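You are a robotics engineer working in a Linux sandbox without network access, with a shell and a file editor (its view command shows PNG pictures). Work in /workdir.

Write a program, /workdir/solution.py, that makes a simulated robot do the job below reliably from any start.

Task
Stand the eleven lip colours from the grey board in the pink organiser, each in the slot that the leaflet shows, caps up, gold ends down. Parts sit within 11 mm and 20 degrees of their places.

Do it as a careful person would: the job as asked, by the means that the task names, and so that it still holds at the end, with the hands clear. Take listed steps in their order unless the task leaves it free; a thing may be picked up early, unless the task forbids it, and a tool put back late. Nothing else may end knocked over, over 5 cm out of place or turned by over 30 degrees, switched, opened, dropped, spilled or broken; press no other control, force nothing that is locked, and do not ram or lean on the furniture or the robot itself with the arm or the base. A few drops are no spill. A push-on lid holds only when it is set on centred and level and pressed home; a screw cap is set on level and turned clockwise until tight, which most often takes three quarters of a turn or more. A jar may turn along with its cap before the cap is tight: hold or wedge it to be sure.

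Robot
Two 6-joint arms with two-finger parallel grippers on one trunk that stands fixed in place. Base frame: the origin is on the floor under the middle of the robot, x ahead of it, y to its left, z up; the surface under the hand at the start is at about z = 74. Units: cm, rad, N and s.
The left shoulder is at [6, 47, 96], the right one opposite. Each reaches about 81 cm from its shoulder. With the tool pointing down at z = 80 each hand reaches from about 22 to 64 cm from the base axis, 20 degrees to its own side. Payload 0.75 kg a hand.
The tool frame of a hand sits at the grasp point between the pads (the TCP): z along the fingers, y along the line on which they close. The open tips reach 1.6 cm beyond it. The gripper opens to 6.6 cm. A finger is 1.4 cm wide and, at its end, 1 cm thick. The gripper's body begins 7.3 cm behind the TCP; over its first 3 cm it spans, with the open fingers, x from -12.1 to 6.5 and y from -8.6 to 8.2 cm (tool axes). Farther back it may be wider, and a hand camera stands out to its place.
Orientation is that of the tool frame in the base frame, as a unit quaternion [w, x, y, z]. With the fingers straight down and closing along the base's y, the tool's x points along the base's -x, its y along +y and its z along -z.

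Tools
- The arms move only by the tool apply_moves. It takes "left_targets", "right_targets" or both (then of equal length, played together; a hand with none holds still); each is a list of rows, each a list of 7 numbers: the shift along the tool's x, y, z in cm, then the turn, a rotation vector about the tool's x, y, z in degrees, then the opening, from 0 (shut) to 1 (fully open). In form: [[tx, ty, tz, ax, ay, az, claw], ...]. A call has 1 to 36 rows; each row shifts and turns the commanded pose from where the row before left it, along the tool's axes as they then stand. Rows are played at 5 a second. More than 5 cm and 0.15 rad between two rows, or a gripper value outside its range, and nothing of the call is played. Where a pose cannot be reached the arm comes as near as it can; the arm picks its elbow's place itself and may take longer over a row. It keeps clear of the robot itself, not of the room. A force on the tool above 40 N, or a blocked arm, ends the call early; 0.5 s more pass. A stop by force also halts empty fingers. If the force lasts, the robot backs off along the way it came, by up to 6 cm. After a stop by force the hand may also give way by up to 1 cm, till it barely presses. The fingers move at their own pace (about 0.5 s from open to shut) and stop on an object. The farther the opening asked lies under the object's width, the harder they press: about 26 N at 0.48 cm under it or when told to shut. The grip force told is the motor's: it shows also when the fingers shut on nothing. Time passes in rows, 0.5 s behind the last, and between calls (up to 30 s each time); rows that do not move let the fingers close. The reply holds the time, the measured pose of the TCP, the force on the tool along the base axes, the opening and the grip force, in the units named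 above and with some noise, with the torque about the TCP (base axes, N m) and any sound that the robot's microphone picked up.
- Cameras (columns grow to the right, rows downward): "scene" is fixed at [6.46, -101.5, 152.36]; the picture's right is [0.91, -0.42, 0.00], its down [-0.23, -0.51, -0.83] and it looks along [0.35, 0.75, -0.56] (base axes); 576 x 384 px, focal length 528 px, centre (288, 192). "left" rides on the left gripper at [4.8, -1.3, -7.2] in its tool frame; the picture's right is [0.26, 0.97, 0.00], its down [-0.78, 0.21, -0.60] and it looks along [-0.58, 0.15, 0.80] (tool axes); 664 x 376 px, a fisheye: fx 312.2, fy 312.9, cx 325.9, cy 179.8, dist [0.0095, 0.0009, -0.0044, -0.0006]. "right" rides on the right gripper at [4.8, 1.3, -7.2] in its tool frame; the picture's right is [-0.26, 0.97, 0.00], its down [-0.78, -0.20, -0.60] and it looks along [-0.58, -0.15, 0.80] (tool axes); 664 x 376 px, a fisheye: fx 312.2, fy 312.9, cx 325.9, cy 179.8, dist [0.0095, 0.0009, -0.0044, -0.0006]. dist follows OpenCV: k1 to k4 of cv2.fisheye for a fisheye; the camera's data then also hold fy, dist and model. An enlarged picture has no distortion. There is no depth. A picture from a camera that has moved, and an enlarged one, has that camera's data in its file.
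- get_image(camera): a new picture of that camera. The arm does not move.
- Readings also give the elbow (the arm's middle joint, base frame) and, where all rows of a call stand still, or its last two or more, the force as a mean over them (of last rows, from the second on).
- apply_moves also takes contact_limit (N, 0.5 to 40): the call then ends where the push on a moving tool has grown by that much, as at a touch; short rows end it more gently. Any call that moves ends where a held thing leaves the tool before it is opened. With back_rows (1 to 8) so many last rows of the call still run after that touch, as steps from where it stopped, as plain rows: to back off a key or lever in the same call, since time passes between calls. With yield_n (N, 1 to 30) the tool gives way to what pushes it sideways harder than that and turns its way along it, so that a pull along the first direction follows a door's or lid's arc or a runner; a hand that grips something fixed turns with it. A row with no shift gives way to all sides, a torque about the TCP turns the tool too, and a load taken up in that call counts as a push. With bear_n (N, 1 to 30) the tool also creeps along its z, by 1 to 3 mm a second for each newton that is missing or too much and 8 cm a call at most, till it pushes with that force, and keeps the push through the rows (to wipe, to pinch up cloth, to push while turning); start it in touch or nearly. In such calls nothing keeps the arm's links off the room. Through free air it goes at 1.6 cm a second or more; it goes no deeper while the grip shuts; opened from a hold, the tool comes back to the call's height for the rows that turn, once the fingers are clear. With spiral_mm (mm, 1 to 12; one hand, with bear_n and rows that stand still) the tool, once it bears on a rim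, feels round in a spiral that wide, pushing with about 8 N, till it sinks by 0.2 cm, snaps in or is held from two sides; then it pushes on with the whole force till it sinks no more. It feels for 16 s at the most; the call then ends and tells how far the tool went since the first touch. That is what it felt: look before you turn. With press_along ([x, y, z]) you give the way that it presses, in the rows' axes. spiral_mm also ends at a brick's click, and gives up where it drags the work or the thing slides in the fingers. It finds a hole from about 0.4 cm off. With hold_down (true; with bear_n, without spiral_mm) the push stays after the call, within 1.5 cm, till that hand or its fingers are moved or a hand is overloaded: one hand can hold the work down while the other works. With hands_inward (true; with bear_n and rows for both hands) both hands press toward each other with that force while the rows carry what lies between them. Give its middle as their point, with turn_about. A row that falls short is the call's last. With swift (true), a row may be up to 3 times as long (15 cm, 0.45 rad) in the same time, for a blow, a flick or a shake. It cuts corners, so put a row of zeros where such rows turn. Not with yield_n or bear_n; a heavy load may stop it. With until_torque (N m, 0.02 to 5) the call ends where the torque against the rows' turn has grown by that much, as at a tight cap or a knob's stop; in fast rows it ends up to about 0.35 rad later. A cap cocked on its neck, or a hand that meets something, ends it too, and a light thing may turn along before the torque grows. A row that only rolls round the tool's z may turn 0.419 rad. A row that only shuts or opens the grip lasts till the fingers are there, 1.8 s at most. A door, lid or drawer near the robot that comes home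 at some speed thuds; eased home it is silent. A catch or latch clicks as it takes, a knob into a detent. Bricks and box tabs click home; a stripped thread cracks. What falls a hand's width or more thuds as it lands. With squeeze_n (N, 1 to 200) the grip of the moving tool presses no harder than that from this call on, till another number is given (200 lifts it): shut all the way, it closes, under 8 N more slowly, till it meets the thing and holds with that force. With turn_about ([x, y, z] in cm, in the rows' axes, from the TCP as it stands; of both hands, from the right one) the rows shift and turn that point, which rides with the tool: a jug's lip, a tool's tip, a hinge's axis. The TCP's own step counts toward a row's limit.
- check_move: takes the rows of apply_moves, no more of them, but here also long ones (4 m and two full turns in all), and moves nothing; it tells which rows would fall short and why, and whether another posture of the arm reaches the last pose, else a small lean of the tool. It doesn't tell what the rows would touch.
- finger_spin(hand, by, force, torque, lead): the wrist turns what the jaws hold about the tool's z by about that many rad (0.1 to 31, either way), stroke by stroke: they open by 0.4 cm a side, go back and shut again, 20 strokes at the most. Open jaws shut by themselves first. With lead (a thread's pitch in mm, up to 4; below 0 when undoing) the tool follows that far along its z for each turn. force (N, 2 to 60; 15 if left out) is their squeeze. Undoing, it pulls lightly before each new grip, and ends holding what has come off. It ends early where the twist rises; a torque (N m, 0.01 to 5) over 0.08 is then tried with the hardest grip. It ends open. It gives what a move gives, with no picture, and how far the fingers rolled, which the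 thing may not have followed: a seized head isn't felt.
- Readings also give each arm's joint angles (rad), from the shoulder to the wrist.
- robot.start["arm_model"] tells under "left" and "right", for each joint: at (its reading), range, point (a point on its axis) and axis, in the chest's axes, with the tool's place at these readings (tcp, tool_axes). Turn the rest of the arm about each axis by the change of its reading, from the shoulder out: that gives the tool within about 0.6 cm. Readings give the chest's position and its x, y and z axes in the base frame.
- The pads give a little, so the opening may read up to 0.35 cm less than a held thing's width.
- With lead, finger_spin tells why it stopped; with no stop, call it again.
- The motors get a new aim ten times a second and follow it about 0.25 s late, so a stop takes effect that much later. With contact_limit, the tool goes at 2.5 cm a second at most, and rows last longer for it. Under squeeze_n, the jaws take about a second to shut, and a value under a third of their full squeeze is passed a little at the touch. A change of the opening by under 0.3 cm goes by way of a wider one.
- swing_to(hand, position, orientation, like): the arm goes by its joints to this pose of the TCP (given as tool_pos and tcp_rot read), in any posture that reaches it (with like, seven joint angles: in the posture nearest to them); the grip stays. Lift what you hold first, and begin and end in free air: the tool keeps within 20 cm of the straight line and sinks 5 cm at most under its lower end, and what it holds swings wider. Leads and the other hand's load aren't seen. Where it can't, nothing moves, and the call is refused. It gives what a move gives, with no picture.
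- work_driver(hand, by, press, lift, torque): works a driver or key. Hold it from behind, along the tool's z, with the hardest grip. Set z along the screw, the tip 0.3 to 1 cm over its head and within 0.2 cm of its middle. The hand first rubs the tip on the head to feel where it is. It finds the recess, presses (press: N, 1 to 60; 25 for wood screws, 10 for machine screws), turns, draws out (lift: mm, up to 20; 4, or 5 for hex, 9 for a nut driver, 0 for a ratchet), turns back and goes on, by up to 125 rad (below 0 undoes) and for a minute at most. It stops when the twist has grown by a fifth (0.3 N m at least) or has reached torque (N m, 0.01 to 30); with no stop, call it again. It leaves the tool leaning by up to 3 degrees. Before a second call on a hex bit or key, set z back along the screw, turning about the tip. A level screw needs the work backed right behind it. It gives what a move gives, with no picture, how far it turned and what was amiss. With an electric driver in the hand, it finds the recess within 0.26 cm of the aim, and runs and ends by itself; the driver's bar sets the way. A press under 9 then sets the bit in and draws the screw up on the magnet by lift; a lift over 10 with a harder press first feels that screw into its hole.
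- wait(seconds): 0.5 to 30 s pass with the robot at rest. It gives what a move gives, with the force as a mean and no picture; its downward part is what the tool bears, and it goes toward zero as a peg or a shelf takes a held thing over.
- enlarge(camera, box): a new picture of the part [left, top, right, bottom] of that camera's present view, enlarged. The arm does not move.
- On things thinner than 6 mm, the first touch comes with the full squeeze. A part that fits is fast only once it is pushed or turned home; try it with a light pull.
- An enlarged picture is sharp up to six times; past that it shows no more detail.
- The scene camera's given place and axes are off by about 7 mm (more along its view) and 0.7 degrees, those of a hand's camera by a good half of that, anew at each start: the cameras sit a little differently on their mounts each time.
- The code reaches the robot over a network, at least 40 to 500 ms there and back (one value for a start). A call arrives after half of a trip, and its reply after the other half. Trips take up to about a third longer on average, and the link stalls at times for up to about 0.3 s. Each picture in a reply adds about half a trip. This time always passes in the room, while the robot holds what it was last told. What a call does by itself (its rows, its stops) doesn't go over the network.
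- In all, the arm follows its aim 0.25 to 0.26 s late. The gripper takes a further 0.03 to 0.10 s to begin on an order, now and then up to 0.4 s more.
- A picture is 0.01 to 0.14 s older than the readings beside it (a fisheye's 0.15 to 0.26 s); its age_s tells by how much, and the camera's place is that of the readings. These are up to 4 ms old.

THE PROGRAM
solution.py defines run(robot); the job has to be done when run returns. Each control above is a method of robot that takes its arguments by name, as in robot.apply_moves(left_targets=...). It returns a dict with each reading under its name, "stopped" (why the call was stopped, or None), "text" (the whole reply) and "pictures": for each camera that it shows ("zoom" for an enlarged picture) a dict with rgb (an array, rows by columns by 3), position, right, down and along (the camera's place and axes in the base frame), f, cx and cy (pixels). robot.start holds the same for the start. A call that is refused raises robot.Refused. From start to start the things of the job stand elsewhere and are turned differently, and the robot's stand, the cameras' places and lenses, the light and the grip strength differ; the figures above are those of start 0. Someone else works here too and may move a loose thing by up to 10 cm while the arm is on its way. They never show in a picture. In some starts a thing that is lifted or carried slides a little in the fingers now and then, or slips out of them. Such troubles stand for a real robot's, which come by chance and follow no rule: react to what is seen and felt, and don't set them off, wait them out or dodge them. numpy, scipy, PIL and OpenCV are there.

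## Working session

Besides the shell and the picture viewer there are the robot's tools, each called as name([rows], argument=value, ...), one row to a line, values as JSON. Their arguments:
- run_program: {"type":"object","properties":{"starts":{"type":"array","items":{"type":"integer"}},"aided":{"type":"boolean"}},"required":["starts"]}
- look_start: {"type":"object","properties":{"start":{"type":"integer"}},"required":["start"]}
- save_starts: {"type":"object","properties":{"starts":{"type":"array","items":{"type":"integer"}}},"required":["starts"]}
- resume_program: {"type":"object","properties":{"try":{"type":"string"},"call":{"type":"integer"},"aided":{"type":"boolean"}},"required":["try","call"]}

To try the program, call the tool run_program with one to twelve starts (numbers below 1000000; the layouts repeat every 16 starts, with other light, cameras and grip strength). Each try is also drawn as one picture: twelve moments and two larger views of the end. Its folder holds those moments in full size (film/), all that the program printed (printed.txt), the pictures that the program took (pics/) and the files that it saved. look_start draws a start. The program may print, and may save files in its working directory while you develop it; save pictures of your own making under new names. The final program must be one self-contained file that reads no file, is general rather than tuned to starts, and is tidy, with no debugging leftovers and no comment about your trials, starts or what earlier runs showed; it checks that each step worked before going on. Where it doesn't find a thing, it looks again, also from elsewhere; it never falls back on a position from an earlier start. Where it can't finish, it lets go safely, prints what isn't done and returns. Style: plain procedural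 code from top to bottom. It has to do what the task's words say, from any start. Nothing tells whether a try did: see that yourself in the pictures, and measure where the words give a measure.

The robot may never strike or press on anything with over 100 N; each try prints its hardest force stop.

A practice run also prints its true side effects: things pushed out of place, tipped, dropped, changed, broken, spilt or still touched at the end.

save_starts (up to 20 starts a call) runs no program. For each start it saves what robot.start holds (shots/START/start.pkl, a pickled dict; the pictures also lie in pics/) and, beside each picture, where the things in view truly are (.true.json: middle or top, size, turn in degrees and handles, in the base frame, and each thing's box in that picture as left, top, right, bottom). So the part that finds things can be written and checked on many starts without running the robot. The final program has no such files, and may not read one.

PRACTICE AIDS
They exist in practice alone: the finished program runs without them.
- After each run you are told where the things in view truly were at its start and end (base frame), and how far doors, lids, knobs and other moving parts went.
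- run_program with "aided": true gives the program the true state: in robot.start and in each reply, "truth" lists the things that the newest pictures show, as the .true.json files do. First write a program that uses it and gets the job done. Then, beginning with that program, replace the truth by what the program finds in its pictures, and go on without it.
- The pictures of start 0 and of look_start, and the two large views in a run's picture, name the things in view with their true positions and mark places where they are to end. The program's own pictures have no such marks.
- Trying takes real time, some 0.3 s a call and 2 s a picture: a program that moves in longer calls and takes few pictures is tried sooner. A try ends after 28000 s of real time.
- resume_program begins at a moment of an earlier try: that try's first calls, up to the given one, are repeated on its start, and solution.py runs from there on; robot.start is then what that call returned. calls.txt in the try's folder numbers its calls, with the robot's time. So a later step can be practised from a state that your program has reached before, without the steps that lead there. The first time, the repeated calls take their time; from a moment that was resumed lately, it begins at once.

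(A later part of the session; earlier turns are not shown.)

View /tmp/m.png

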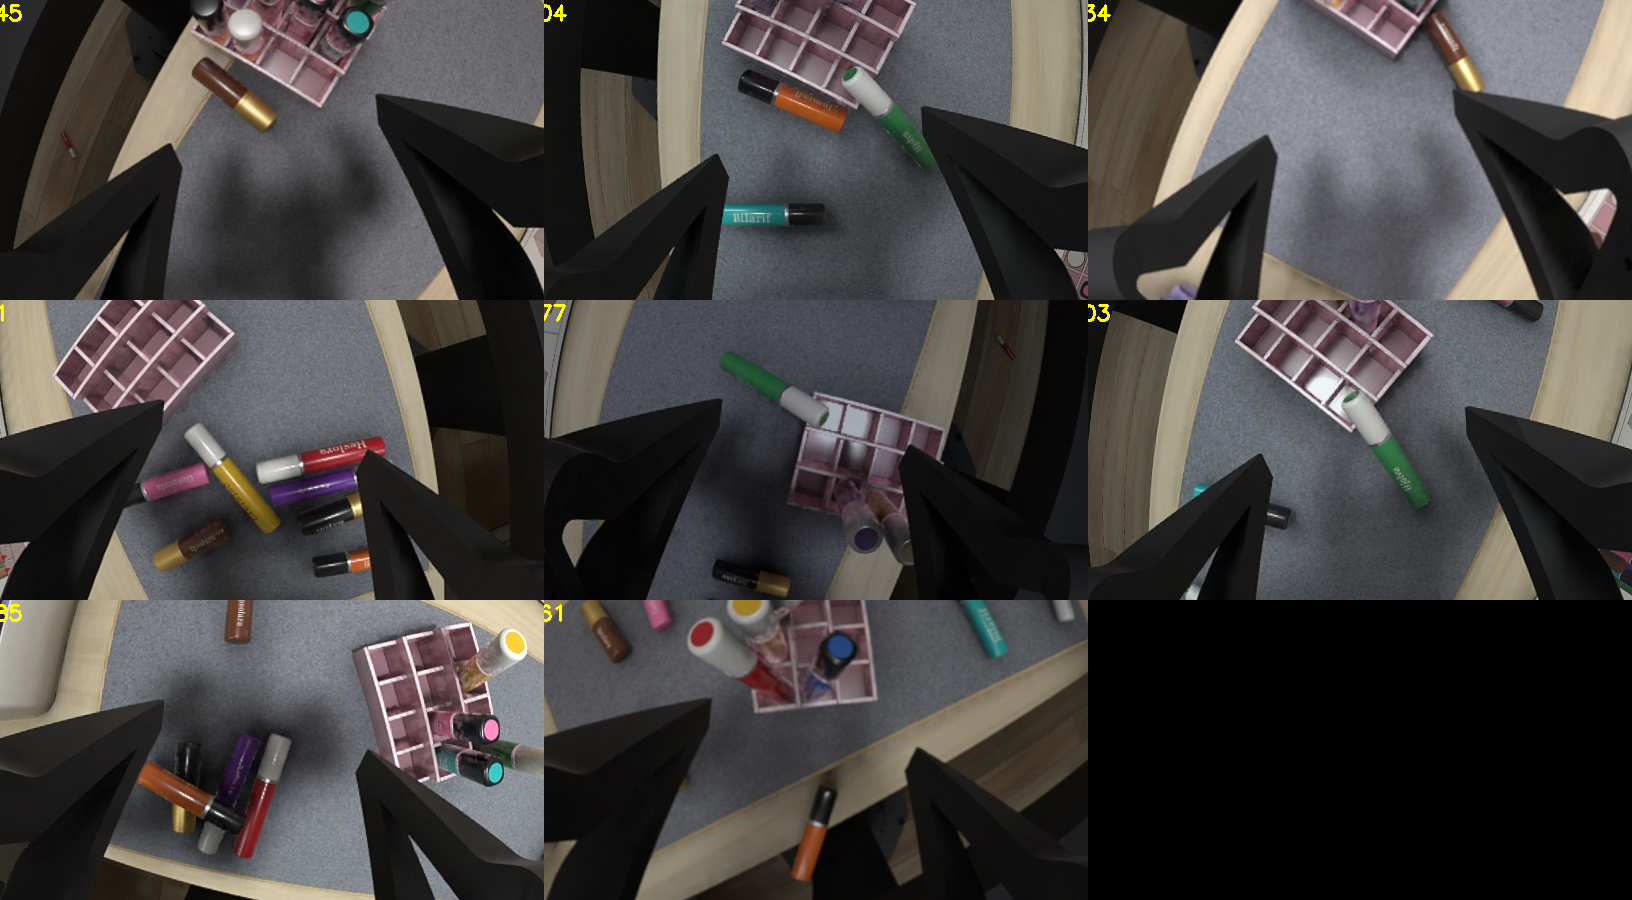

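```bash
cd /workdir && ls && wc -l src/* && cat tools/build.sh
```

```text
dev
old
pics
runs
shots
solution.py
src
start0
tools
  117 src/a_kin.py
  172 src/b_parts.py
  172 src/c_move.py
  133 src/d_cam.py
  244 src/e_org.py
   95 src/f_rod.py
  166 src/f_scan.py
  176 src/g_plan.py
  238 src/i_skill.py
  125 src/y_start.py
 1638 total
#!/bin/bash
# usage: build.sh            -> final program;  build.sh dev [extra.py] -> with logging hooks
cd /workdir
if [ "$1" = dev ]; then cat src/*.py $2 dev/hook.py > solution.py; else cat src/*.py > solution.py; fi
python -c "import ast;ast.parse(open('solution.py').read())" && wc -l solution.py
```

```bash
cd /workdir && cat src/a_kin* src/b_parts* src/c_move* src/d_cam*
```

```text
"""Stand eleven lip colours in the stepped organiser, as its leaflet shows.

Each part is taken by its cap with slanted fingers, turned upright and lowered into its slot. A part that cannot be
taken like that where it lies is first laid down somewhere better. The arms are calibrated against the organiser's
rims, as their own cameras see them. All that is known of the world is kept in the dict w.
"""
import time

import cv2
import numpy as np
from scipy.spatial.transform import Rotation

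# ---------------------------------------------------------------- geometry and kinematics
HANDS = ("right", "left")
SIDE = {"right": 1, "left": -1}
X, Y, Z = 0, 1, 2
UP = np.array([0.0, 0.0, 1.0])
JOINT_LOW = np.array([-3.054, -1.815, 0.035, -3.054, -1.833, -3.054])
JOINT_HIGH = np.array([3.054, 1.222, 3.107, 3.054, 2.199, 3.054])
JOINT_MARGIN = np.array([0.1, 0.045, 0.5, 0.12, 0.2, 0.12])
UPPER_ARM = np.array([5.955, 0.0, 30.0])
FOREARM, HAND_LENGTH = 30.0, 20.0
WRIST_TO_TOOL = np.array([[0.0, 0.0, 1.0], [0.0, 1.0, 0.0], [-1.0, 0.0, 0.0]])
FULL_OPENING = 6.6


def norm(v):
    return np.linalg.norm(v, axis=-1)


def unit(v):
    return v / (norm(v)[..., None] + 1e-12)


def rot(axis, angle):
    """Rotation about a coordinate axis; for an array of angles, an array of matrices."""
    i, j = (axis + 1) % 3, (axis + 2) % 3
    R = np.zeros(np.shape(angle) + (3, 3))
    R[..., axis, axis] = 1
    R[..., i, i] = R[..., j, j] = np.cos(angle)
    R[..., j, i] = np.sin(angle)
    R[..., i, j] = -np.sin(angle)
    return R


def rot_vec(v):
    return cv2.Rodrigues(np.asarray(v, float))[0]


def vec_of(R):
    return Rotation.from_matrix(R).as_rotvec()


def heading(angle):
    return rot(Z, angle)[..., X]


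def heading_of(v):
    return np.arctan2(v[..., Y], v[..., X])


def placed(points, p, R):
    """Points given in a frame, for one pose of that frame or an array of poses."""
    return p[..., None, :] + points @ np.swapaxes(R, -1, -2)


def grid(*axes):
    return np.stack(np.meshgrid(*axes, indexing="ij"), -1).reshape(-1, len(axes))


def shoulder(hand):
    return np.array([6.0, -47.0 * SIDE[hand], 96.0])


def forward(hand, q):
    """Place and axes of the tool at the six joint angles q."""
    s, q = SIDE[hand], np.transpose(q)
    waist = rot(Z, s * q[0])
    forearm = waist @ rot(Y, q[1] + q[2] - np.pi / 2)
    wrist = shoulder(hand) + waist @ rot(Y, q[1]) @ UPPER_ARM + FOREARM * forearm[..., X]
    R = forearm @ rot(X, s * q[3]) @ rot(Y, q[4]) @ rot(X, s * q[5]) @ WRIST_TO_TOOL
    return wrist + HAND_LENGTH * R[..., Z], R


def inverse(hand, p, R):
    """Joint angles (elbow up, wrist not flipped) for a tool pose; beyond the arm's length the elbow is straight."""
    s = SIDE[hand]
    wrist = p - HAND_LENGTH * R[..., Z] - shoulder(hand)
    a, b = norm(UPPER_ARM), FOREARM
    d = np.clip(norm(wrist), 5, a + b - 1e-3)
    turn, rise = heading_of(wrist), np.arcsin(unit(wrist)[..., Z])
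    lift = np.arctan2(UPPER_ARM[Z], UPPER_ARM[X]) - rise - np.arccos((a * a + d * d - b * b) / (2 * a * d))
    pitch = np.arccos((b * b + d * d - a * a) / (2 * b * d)) - rise
    M = rot(Y, -pitch) @ rot(Z, -turn) @ R @ WRIST_TO_TOOL.T
    return np.stack([s * turn, lift, pitch - lift + np.pi / 2, s * np.arctan2(M[..., 1, 0], -M[..., 2, 0]),
                     np.arccos(np.clip(M[..., 0, 0], -1, 1)), s * np.arctan2(M[..., 0, 1], M[..., 0, 2])], -1)


def strain(hand, p, R):
    """What a pose costs the arm: 0 if easy, more if stretched or with a straight wrist, infinite out of range."""
    q = inverse(hand, p, R)
    elbow, bend, rolls = q[..., 2], q[..., 4], np.abs(q[..., [3, 5]])
    inside = np.all((q > JOINT_LOW + JOINT_MARGIN) & (q < JOINT_HIGH - JOINT_MARGIN), -1) & (bend > 0.28)
    cost = np.maximum(0.9 - elbow, 0) + 3 * np.maximum(q[..., 1] - 1.1, 0) + np.maximum(0.5 - bend, 0) + np.maximum(rolls - [2.4, 2.75], 0).sum(-1)
    return np.where(inside, 0.5 * cost, np.inf)


def robust_fit(miss, x, mean, covariance, noise, tolerance):
    """Values near the mean that make miss(x) small, where misses beyond the tolerance count little; and their covariance."""
    prior = np.linalg.inv(covariance)
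    for _ in range(3):
        r = miss(x)
        J = np.column_stack([(miss(x + step) - r) / 1e-4 for step in 1e-4 * np.eye(len(x))])
        weight = 1 / (1 + (r / tolerance) ** 2) / noise ** 2
        information = prior + J.T @ (J * weight[:, None])
        x = x - np.linalg.solve(information, J.T @ (weight * r) + prior @ (x - mean))
    return x, np.linalg.inv(information)


# ---------------------------------------------------------------- the things of the job
PITCH, WALL, SLOT_DEPTH = 2.7, 0.3, 3.0
RIM = (3.4, 4.6, 5.8)  # rim heights of the front, middle and back row
BOARD_HALF, BOARD_THICKNESS = np.array([14.5, 29.0]), 0.8
# length, radius, length of the lower part (coloured body or gold end), where the cap begins, row
KINDS = {"gloss": (10.6, 0.9, 6.9, 7.2, 2), "tint": (8.8, 0.9, 5.47, 5.77, 1), "lipstick": (7.5, 1.02, 2.96, 2.96, 0)}
# The leaflet's steps; each row from left to right, seen from the low front.
LEAFLET = (("gloss", ("red", "yellow", "purple", "green")),
           ("tint", ("blue", "orange", "pink", "teal")),
           ("lipstick", ("black", "white", None, "brown")))
# w["estimate"] holds, for each arm, the errors of its joints and of its camera's mount, then the organiser's pose.
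ARM_ERRORS = {"right": slice(0, 12), "left": slice(12, 24)}
ORGANISER = slice(24, 28)


def leaflet_parts():
    """One record a lip colour: 'foot' is its lower end, 'axis' points from there to the cap.

    Once it is in its slot, 'stance' is that axis in the organiser's own axes."""
    parts = []
    for kind, colours in LEAFLET:
        length, radius, lower, cap, row = KINDS[kind]
        for column, colour in enumerate(colours):
            if colour:
                paint = {"gloss": (colour, "white"), "tint": (colour, "black"), "lipstick": ("gold", colour)}[kind]
                parts.append(dict(name=f"{colour} {kind}", kind=kind, length=length, radius=radius, lower=lower, cap=cap, paint=paint,
                                  row=row, column=column, state="lost", foot=None, axis=None, stance=UP, misses=0, unseen=0))
    return parts


def parts_that_are(w, state):
    return [part for part in w["parts"] if part["state"] == state]


def middle(part):
    return part["foot"] + part["axis"] * part["length"] / 2


def top(part):
    return part["foot"] + part["axis"] * part["length"]


def organiser_pose(w):
    pose = w["estimate"][ORGANISER]
    return pose[:3], rot(Z, pose[3])


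def board_height(w):
    return w["estimate"][ORGANISER][Z]


def slot_mouth(w, part):
    """Middle of the part's slot at the height of its rim."""
    place, R = organiser_pose(w)
    return place + R @ [(part["column"] - 1.5) * PITCH, (part["row"] - 1) * PITCH, RIM[part["row"]]]


def stood(w, part):
    """A copy of the part that stands in its slot."""
    axis = organiser_pose(w)[1] @ part["stance"]
    return dict(part, state="standing", foot=slot_mouth(w, part) - SLOT_DEPTH / 2 * (UP + axis), axis=axis)


def carried(held, p, R):
    """A part given in the tool's frame, where it is at this tool pose."""
    return dict(held, state="held", foot=p + R @ held["foot"], axis=R @ held["axis"])


def on_board(w, points):
    """Points in the board's axes: x away from the robot, y to the left, z above the felt."""
    x, y, turn = w["board"]
    return (points - [x, y, board_height(w)]) @ rot(Z, turn)


def from_board(w, points):
    x, y, turn = w["board"]
    return points @ rot(Z, -turn) + [x, y, board_height(w)]


def ground_height(w, point):
    """Height of the board under a point, or of the table if the point is beside the board."""
    return board_height(w) - BOARD_THICKNESS * np.any(np.abs(on_board(w, point)[:2]) > BOARD_HALF + 0.7)


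# ---------------------------------------------------------------- clearance
def box_points(low, high, step):
    points = grid(*[np.linspace(a, b, int(np.ceil((b - a) / step)) + 1) for a, b in zip(low, high)])
    return points[np.any((points == low) | (points == high), axis=1)]


def finger_section(z):
    """Extent of a finger at z in the tool frame: least x, greatest x, thickness."""
    return (np.interp(z, [-7.3, -4.7, 1.6], [-2.9, -3.15, -0.6]),
            np.interp(z, [-7.3, -4.8, -3.5, 1.6], [2.0, 2.5, 1.5, 0.7]),
            np.interp(z, [-4.0, 1.6], [2.7, 0.7]))


def finger_points(gap):
    points = []
    for z in (1.6, 0.8, 0, -0.8, -1.8, -3, -4.5, -6):
        low, high, thick = finger_section(z)
        points += [(x, side * (gap / 2 + y), z) for x in np.linspace(low, high, 3) for y in (0, thick) for side in (1, -1)]
    return np.array(points)


BODY = np.vstack([box_points([-3.6, -8.4, -10.5], [2.9, 8.4, -7.3], 2.2),  # the bar that carries the fingers
                  box_points([3.6, -2.6, -9.6], [6.3, 2.6, -7.2], 2.7),  # the hand camera
                  box_points([-3.5, -3.5, -24], [3.5, 3.5, -11], 4.4),  # motor and wrist
                  [(x, y, z) for y in (-2.2, 0, 2.2) for x, z in  # the bracket on the other side
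                   ((-12.1, -12.1), (-10.9, -9.9), (-9, -10.7), (-7.1, -11.3), (-5, -11), (-8.4, -14))]])


def rod_points(part):
    return part["foot"][..., None, :] + np.linspace(0, part["length"], 9)[:, None] * part["axis"][..., None, :]


def rod_distance(points, part):
    d = points - middle(part)
    along = d @ part["axis"]
    across = np.sqrt(np.maximum((d * d).sum(-1) - along ** 2, 0)) - part["radius"]
    along = np.abs(along) - part["length"] / 2
    return np.minimum(np.maximum(across, along), 0) + np.hypot(np.maximum(across, 0), np.maximum(along, 0))


def organiser_distance(w, points):
    place, R = organiser_pose(w)
    local = (points - place) @ R
    nearest = np.inf
    for row, height in enumerate(RIM):
        d = np.abs(local - [0, (row - 1) * PITCH, 0]) - [2 * PITCH + WALL / 2, (PITCH + WALL) / 2, height]
        nearest = np.minimum(nearest, norm(np.maximum(d, 0)) + np.minimum(d.max(-1), 0))
    return nearest


def room_distance(w, points):
    """Distance to the robot's platform, and to the space kept for the leaflet behind the board and the things beside it."""
    platform = np.maximum(points[:, X] - 17.5, points[:, Z] - 84.3)
    x, y, z = on_board(w, points).T
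    leaflet = np.maximum((BOARD_HALF[X] + 4 + 0.7 * z - x) * 0.82, z - 27)
    left = np.maximum(BOARD_HALF[Y] + 4.5 - y, z - 9 - np.clip(y - BOARD_HALF[Y] - 4.5, 0, 7))
    right = np.maximum(BOARD_HALF[Y] + 5 + y, z - 4)
    return np.min([platform, leaflet, left, right], 0)


def clearance(w, points, but=None):
    """Distance from each point to the nearest thing but the board and the given part; true up to 4 cm."""
    flat = points.reshape(-1, 3)
    nearest = room_distance(w, flat)

    def within(corners, margin):
        index = np.flatnonzero(flat[:, Z] < corners[:, Z].max() + margin)
        for axis in (Y, X):
            value = flat[index, axis]
            index = index[(value > corners[:, axis].min() - margin) & (value < corners[:, axis].max() + margin)]
        return index

    near = within(organiser_pose(w)[0][None], 11)
    nearest[near] = np.minimum(nearest[near], organiser_distance(w, flat[near]))
    for part in w["parts"]:
        if part["state"] in ("lying", "standing") and not (but and part["name"] == but["name"]):
            near = within(rod_points(part), 5)
            nearest[near] = np.minimum(nearest[near], rod_distance(flat[near], part))
    return nearest.reshape(points.shape[:-1])


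def hand_clearance(w, p, R, gap, but=None):
    """Least room round the fingers, and round the rest of the hand, which must also clear the board."""
    body = placed(BODY, p, R)
    return (clearance(w, placed(finger_points(gap), p, R), but).min(-1),
            np.minimum(clearance(w, body), body[..., Z] - board_height(w)).min(-1))


# ---------------------------------------------------------------- moving
# Friction makes each joint rest short of its command, by about this much after a move down and after a move up its range.
FIRST_LAG = np.array([[-0.002, -0.033, -0.017, -0.004, -0.006, -0.004], [0.002, 0.004, 0.0, 0.004, 0.006, 0.004]])
LAG_SPREAD = np.array([0.012, 0.035, 0.025, 0.015, 0.015, 0.015])
PARKED = np.array([0.55, -0.55, 2.05, 0.0, 1.6, 0.0])
SHOULDER_RISE = np.array([0, 0.02, 0, 0, 0, 0])  # taken from the joint angles, it lifts the hand by about 1 cm


def pose_read(reply, hand):
    w, x, y, z = reply[hand + "_tcp_rot"]
    return np.array(reply[hand + "_tool_pos"]), Rotation.from_quat([x, y, z, w]).as_matrix()


def note(w, reply):
    for hand in HANDS:
        w[hand].update(q=inverse(hand, *pose_read(reply, hand)), gap=reply[hand + "_gripper_width"],
                       force=np.array(reply[hand + "_wrist_force"]))
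    return reply


def tool_pose(w, hand, q=None):
    """Where the tool truly is at these joint readings, or at the last ones."""
    return forward(hand, (w[hand]["q"] if q is None else q) + w["estimate"][ARM_ERRORS[hand]][:6])


def joints_for(w, hand, p, R):
    return inverse(hand, p, R) - w["estimate"][ARM_ERRORS[hand]][:6]


def rest(w, hand):
    """Command the pose in which the arm is, so that the command is known again."""
    arm = w[hand]
    p, R = forward(hand, arm["q"])
    x, y, z, s = Rotation.from_matrix(R).as_quat()
    arm["command"] = arm["q"].copy()
    try:
        note(w, w["robot"].swing_to(hand=hand, position=p.tolist(), orientation=[s, x, y, z], like=np.insert(arm["q"], 2, 0).tolist()))
    except w["robot"].Refused:
        note(w, w["robot"].wait(seconds=0.5))


def rows_through(hand, commands, opening, pace):
    """Rows that lead through these joint commands, then stand still while the arm settles."""
    rows = []
    for a, b in zip(commands, commands[1:]):
        if np.any(a != b):
            shares = np.linspace(0, 1, 25)
            p, R = forward(hand, a + shares[:, None] * (b - a))
            needed = np.maximum(norm(np.diff(p, axis=0)) / pace, norm(vec_of(np.swapaxes(R[:-1], 1, 2) @ R[1:])) / 0.135)
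            needed = np.r_[0, np.cumsum(np.maximum(needed, np.abs(b - a).max() / 24 / 0.14))]
            shares = np.interp(np.linspace(0, needed[-1], 2 + int(needed[-1])), needed, shares)
            p, R = forward(hand, a + shares[:, None] * (b - a))
            rows += [[*(R[i].T @ (p[i + 1] - p[i])), *np.degrees(vec_of(R[i].T @ R[i + 1])), opening] for i in range(len(p) - 1)]
    return np.array(rows + 2 * [[0, 0, 0, 0, 0, 0, opening]]).tolist()


def follow(w, hand, path, pace=3.5, free_air=False):
    """Move through joint readings, commanding each joint ahead by its lag. False if the move was stopped."""
    arm = w[hand]
    if free_air:
        arm["lag"] = arm["usual_lag"].copy()
    path = np.vstack([arm["q"], path])
    commands, going = [arm["command"]], np.zeros(6)
    for a, b in zip(path, path[1:]):
        moves = np.abs(b - a) > 2e-4
        lag = np.where(b > a, arm["lag"][1], arm["lag"][0])
        turns_back = moves & (np.sign(b - a) != going) & ((a + lag - commands[-1]) * np.sign(b - a) > 0.004)
        commands.append(np.where(turns_back, a + lag, commands[-1]))
        commands.append(np.clip(np.where(moves, b + lag, commands[-1]), JOINT_LOW + 0.02, JOINT_HIGH - 0.02))
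        going = np.where(moves, np.sign(b - a), going)
    rows = rows_through(hand, commands, arm["opening"], pace)
    for first in range(0, len(rows), 36):
        try:
            reply = note(w, w["robot"].apply_moves(**{hand + "_targets": rows[first:first + 36]}))
        except w["robot"].Refused:
            reply = None
        if not reply or reply["stopped"] or "out of reach" in reply["text"]:
            rest(w, hand)
            return False
    if np.abs(arm["q"] - path[-1]).max() > 0.12:
        rest(w, hand)
        return False
    arm["command"] = commands[-1]
    went = going == [[-1], [1]]
    lag = np.clip(arm["command"] - arm["q"], FIRST_LAG - LAG_SPREAD, FIRST_LAG + LAG_SPREAD)
    if free_air:
        arm["usual_lag"] += 0.4 * (lag - arm["usual_lag"]) * (went & (np.abs(path[-1] - path[-2]) > 0.04))
    arm["lag"] = np.where(went, np.clip(lag, arm["usual_lag"] - LAG_SPREAD / 3, arm["usual_lag"] + LAG_SPREAD / 3), arm["lag"])
    return True


def line(w, hand, start, end):
    """Joint readings along the straight way from one tool pose to another."""
    turn = vec_of(end[1] @ start[1].T)
    shares = np.linspace(0, 1, 2 + int(max(norm(end[0] - start[0]) / 2.5, norm(turn) / 0.1)))[1:, None]
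    return joints_for(w, hand, start[0] + shares * (end[0] - start[0]), Rotation.from_rotvec(shares * turn).as_matrix() @ start[1])


def shift(w, hand, step, pace=2.0):
    p, R = tool_pose(w, hand)
    return follow(w, hand, line(w, hand, (p, R), (p + step, R)), pace)


def nudge(w, hand, point, target):
    """Bring a point of the tool to the target with the arm's first three joints. Gives how far off it comes to rest."""
    q = w[hand]["q"].copy()
    for _ in range(3):
        p, R = tool_pose(w, hand, q + 1e-4 * np.eye(6)[:4] * [1, 1, 1, 0, 0, 0])
        at = p + R @ point
        q[:3] += np.linalg.solve((at[:3] - at[3]).T / 1e-4, target - at[3])
    follow(w, hand, q, 1.0)
    p, R = tool_pose(w, hand)
    return p + R @ point - target


def set_gap(w, hand, gap):
    arm = w[hand]
    arm["opening"] = gap / FULL_OPENING
    note(w, w["robot"].apply_moves(**{hand + "_targets": [[0, 0, 0, 0, 0, 0, arm["opening"]]]}))


def room_round(w, hand, q):
    """Least room round the hand and what it holds, at each of these joint readings."""
    arm = w[hand]
    p, R = tool_pose(w, hand, q)
    points = placed(np.vstack([finger_points(arm["gap"]), BODY]), p, R)
    room = np.minimum(clearance(w, points), points[..., Z] - board_height(w)).min(-1)
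    if arm["held"]:
        points = placed(rod_points(arm["held"]), p, R)
        room = np.minimum(room, np.minimum(clearance(w, points), points[..., Z] - board_height(w)).min(-1) - arm["held"]["radius"])
    return room


def way_to(w, hand, goal):
    """Joint readings that lead to the goal clear of things: direct, or up and over. None if there is no such way."""
    ends = np.array([w[hand]["q"], goal])
    p, R = tool_pose(w, hand, ends)
    inward = unit((shoulder(hand) - p) * [1, 1, 0])
    best = (-np.inf, None)
    for rise, arch, draw_in in ((0, 0, 0), (4, 0, 0), (4, 5, 0), (8, 4, 0), (8, 4, 3), (12, 6, 0), (12, 6, 6), (16, 8, 10), (16, 20, 0)):
        raised = joints_for(w, hand, p + rise * UP + draw_in * inward, R)
        awkward = (raised[:, 2] < 0.45) | (raised[:, 4] < 0.2) | (np.abs(raised - ends).max(1) > 1.2)
        awkward |= np.any((raised < JOINT_LOW + 0.05) | (raised > JOINT_HIGH - 0.05), 1)
        raised[awkward] = ends[awkward] - rise * SHOULDER_RISE
        path = np.array([ends[0], raised[0], raised.mean(0) - arch * SHOULDER_RISE, raised[1], ends[1]] if rise else ends)
        dense = np.vstack([np.linspace(a, b, 2 + int(np.abs(b - a).max() / 0.04)) for a, b in zip(path, path[1:])])
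        room = room_round(w, hand, dense)
        gone = np.r_[0, np.cumsum(norm(np.diff(dense, axis=0) * [50, 50, 40, 12, 20, 8]))]
        spare = (room - np.minimum(3.0, np.minimum(room[0] + 0.12 * gone, room[-1] + 0.12 * (gone[-1] - gone)) - 0.3)).min()
        if spare > best[0] and room.min() > min(room[0], room[-1], 1) - 0.7:
            best = (spare, path[1:])
        if best[0] >= 0:
            break
    return best[1]


def travel(w, hand, goal):
    """Go to these joint readings. False if it did not get there."""
    path = way_to(w, hand, goal)
    return path is not None and follow(w, hand, path, free_air=True)


def park(w, hand):
    if np.abs(w[hand]["q"] - PARKED).max() > 0.1:
        travel(w, hand, PARKED)


def use(w, hand):
    """Get the other hand out of this one's way."""
    park(w, HANDS[1 - HANDS.index(hand)])


# ---------------------------------------------------------------- cameras
def camera_mount(hand):
    return np.array([4.83, 1.28 * SIDE[hand], -7.235])


def picture_axes(picture):
    return np.column_stack([picture[name] for name in ("right", "down", "along")])


def camera_pose(w, hand, q, errors=None):
    """Where the hand's camera truly is at these joint readings."""
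    errors = w["estimate"][ARM_ERRORS[hand]] if errors is None else errors
    p, R = forward(hand, q + errors[:6])
    return p + R @ (camera_mount(hand) + errors[9:12]), R @ w[hand]["camera_axes"] @ rot_vec(errors[6:9])


def aim(w, view):
    view["position"], view["axes"] = camera_pose(w, view["hand"], view["q"])
    return view


def pixels(lens, local):
    """Pixels of points given in the camera's axes."""
    sideways, depth = local[..., :2], local[..., 2:]
    if lens.get("model") != "fisheye":
        return sideways / np.maximum(depth, 0.1) * lens["f"] + [lens["cx"], lens["cy"]]
    radius = norm(sideways)[..., None] + 1e-9
    angle = np.arctan2(radius, depth)
    bent = angle * np.polyval([*lens["dist"][::-1], 1], np.minimum(angle, 1.3) ** 2)
    return sideways / radius * bent * [lens["f"], lens["fy"]] + [lens["cx"], lens["cy"]]


def project(view, points):
    return pixels(view, (points - view["position"]) @ view["axes"])


def take_view(w, hand, part=None):
    """A picture from the hand's camera; with a part, enlarged round it."""
    arm = w[hand]
    time.sleep(0.3)  # a picture is older than its readings, so the arm must have been still for a while
    if part is None:
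        picture = w["robot"].get_image(camera=hand)["pictures"][hand]
    else:
        position, axes = camera_pose(w, hand, arm["q"])
        size = np.array(arm["lens"]["rgb"].shape[1::-1])
        around = (rod_points(part)[:, None] - position) @ axes + (3 if part["state"] == "standing" else 2) * heading(np.arange(8) * np.pi / 4)
        at = np.clip(pixels(arm["lens"], around).reshape(-1, 2), 0, size)
        half = int(np.clip(np.ptp(at, axis=0).max() / 2, 70, size[1] // 2))
        centre = np.clip((at.min(0) + at.max(0)) / 2, half, size - half).astype(int)
        picture = w["robot"].enlarge(camera=hand, box=np.r_[centre - half, centre + half].tolist())["pictures"]["zoom"]
    R = picture_axes(picture) @ arm["camera_axes"].T
    arm["q"] = inverse(hand, picture["position"] - arm["camera_offset"] - R @ camera_mount(hand), R)
    return aim(w, dict(picture, hand=hand, q=arm["q"], gap=arm["gap"], held=arm["held"]))


def sample(image, at):
    """The image at these pixels; not a number outside it."""
    flat = at.reshape(len(at), -1, 2).astype(np.float32)
    values = cv2.remap(image, flat, None, cv2.INTER_LINEAR, borderValue=(np.nan,) * 3)
    return values.reshape(at.shape[:-1] + image.shape[2:])


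def in_picture(view, points, margin=4):
    at = project(view, points)
    return np.all((at > margin) & (at < np.array(view["rgb"].shape[1::-1]) - margin), -1)


def behind_fingers(w, view, points):
    """Which points the hand's own fingers hide from its camera."""
    p, R = tool_pose(w, view["hand"], view["q"])
    eye, local = (view["position"] - p) @ R, (points - p) @ R
    ray = unit(local - eye)
    hidden = ray[..., Z] < 0.2
    for z in np.r_[np.arange(-7.4, -4.6, 0.25), np.arange(-4.4, 1.9, 0.6)]:
        way = (z - eye[Z]) / np.maximum(ray[..., Z], 1e-3)
        x, y = eye[X] + way * ray[..., X], np.abs(eye[Y] + way * ray[..., Y]) - view["gap"] / 2
        low, high, thick = finger_section(z)
        hidden |= (way > 0) & (local[..., Z] > z) & (x > low - 0.1) & (x < high + 0.15) & (y > 0.14) & (y < (thick + 0.1 if z > -4.5 else 6))
    return hidden


def behind_things(w, view, points, but=None):
    """Which points the organiser or a part hides from the camera."""
    ray = points[:, None] + unit(view["position"] - points)[:, None] * np.arange(0.7, 14, 0.6)[:, None]
    hidden = organiser_distance(w, ray).min(1) < -0.05
    parts = parts_that_are(w, "lying") + parts_that_are(w, "standing")
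    if view["held"]:
        parts.append(carried(view["held"], *tool_pose(w, view["hand"], view["q"])))
    for part in parts:
        if not (but and part["name"] == but["name"]):
            hidden |= rod_distance(ray, part).min(1) < (0.35 if part["state"] == "standing" else 0.1)
    return hidden


def shown(w, view, points, but=None):
    return in_picture(view, points) & ~behind_fingers(w, view, points) & ~behind_things(w, view, points, but)


def viewpoints(w, hand, point, distance, tilts):
    """Joint readings that aim the camera at the point from this distance, and the cost of each."""
    tilt, bearing, roll = np.radians(grid(tilts, np.arange(0, 360, 45), np.arange(0, 360, 30))).T
    past_fingers = rot(X, np.radians(-22 if w[hand]["held"] else -12))
    R = rot(Z, bearing) @ rot(Y, np.pi - tilt) @ rot(Z, roll) @ past_fingers @ w[hand]["camera_axes"].T
    p = point - distance * (rot(Z, bearing) @ rot(Y, np.pi - tilt))[..., Z] - R @ camera_mount(hand)
    cost = strain(hand, p, R) + tilt
    q, cost = joints_for(w, hand, p, R)[cost < np.inf], cost[cost < np.inf]
    free = room_round(w, hand, q) > 3
    return q[free], cost[free]


def look_at(w, hand, point, distance, like=None, tilts=(0, 15, 30, 45)):
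    """A picture of the point from above, from a posture like the given or the present one; None if there is none."""
    use(w, hand)
    if not w[hand]["held"] and w[hand]["opening"] < 1:
        set_gap(w, hand, FULL_OPENING)
    q, cost = viewpoints(w, hand, point, distance, tilts)
    if not len(q):
        return None
    unlike = 0.1 * np.abs(q - w[hand]["q"]).max(1) if like is None else 0.6 * norm((q - like) * [2, 2, 2, 0.6, 1, 0.6])
    return take_view(w, hand) if travel(w, hand, q[np.argmin(cost + unlike)]) else None


def top_view(view, image, height, area, scale):
    """The image as seen from above on a level plane over the area (x0, y0, x1, y1); rows go along x. Also the points."""
    x, y = np.arange(area[0], area[2], 1 / scale), np.arange(area[1], area[3], 1 / scale)
    points = grid(x, y, [height]).reshape(len(x), len(y), 3)
    return sample(image, project(view, points)), points


def blur(image, sigma):
    return cv2.GaussianBlur(image, (0, 0), sigma)
```

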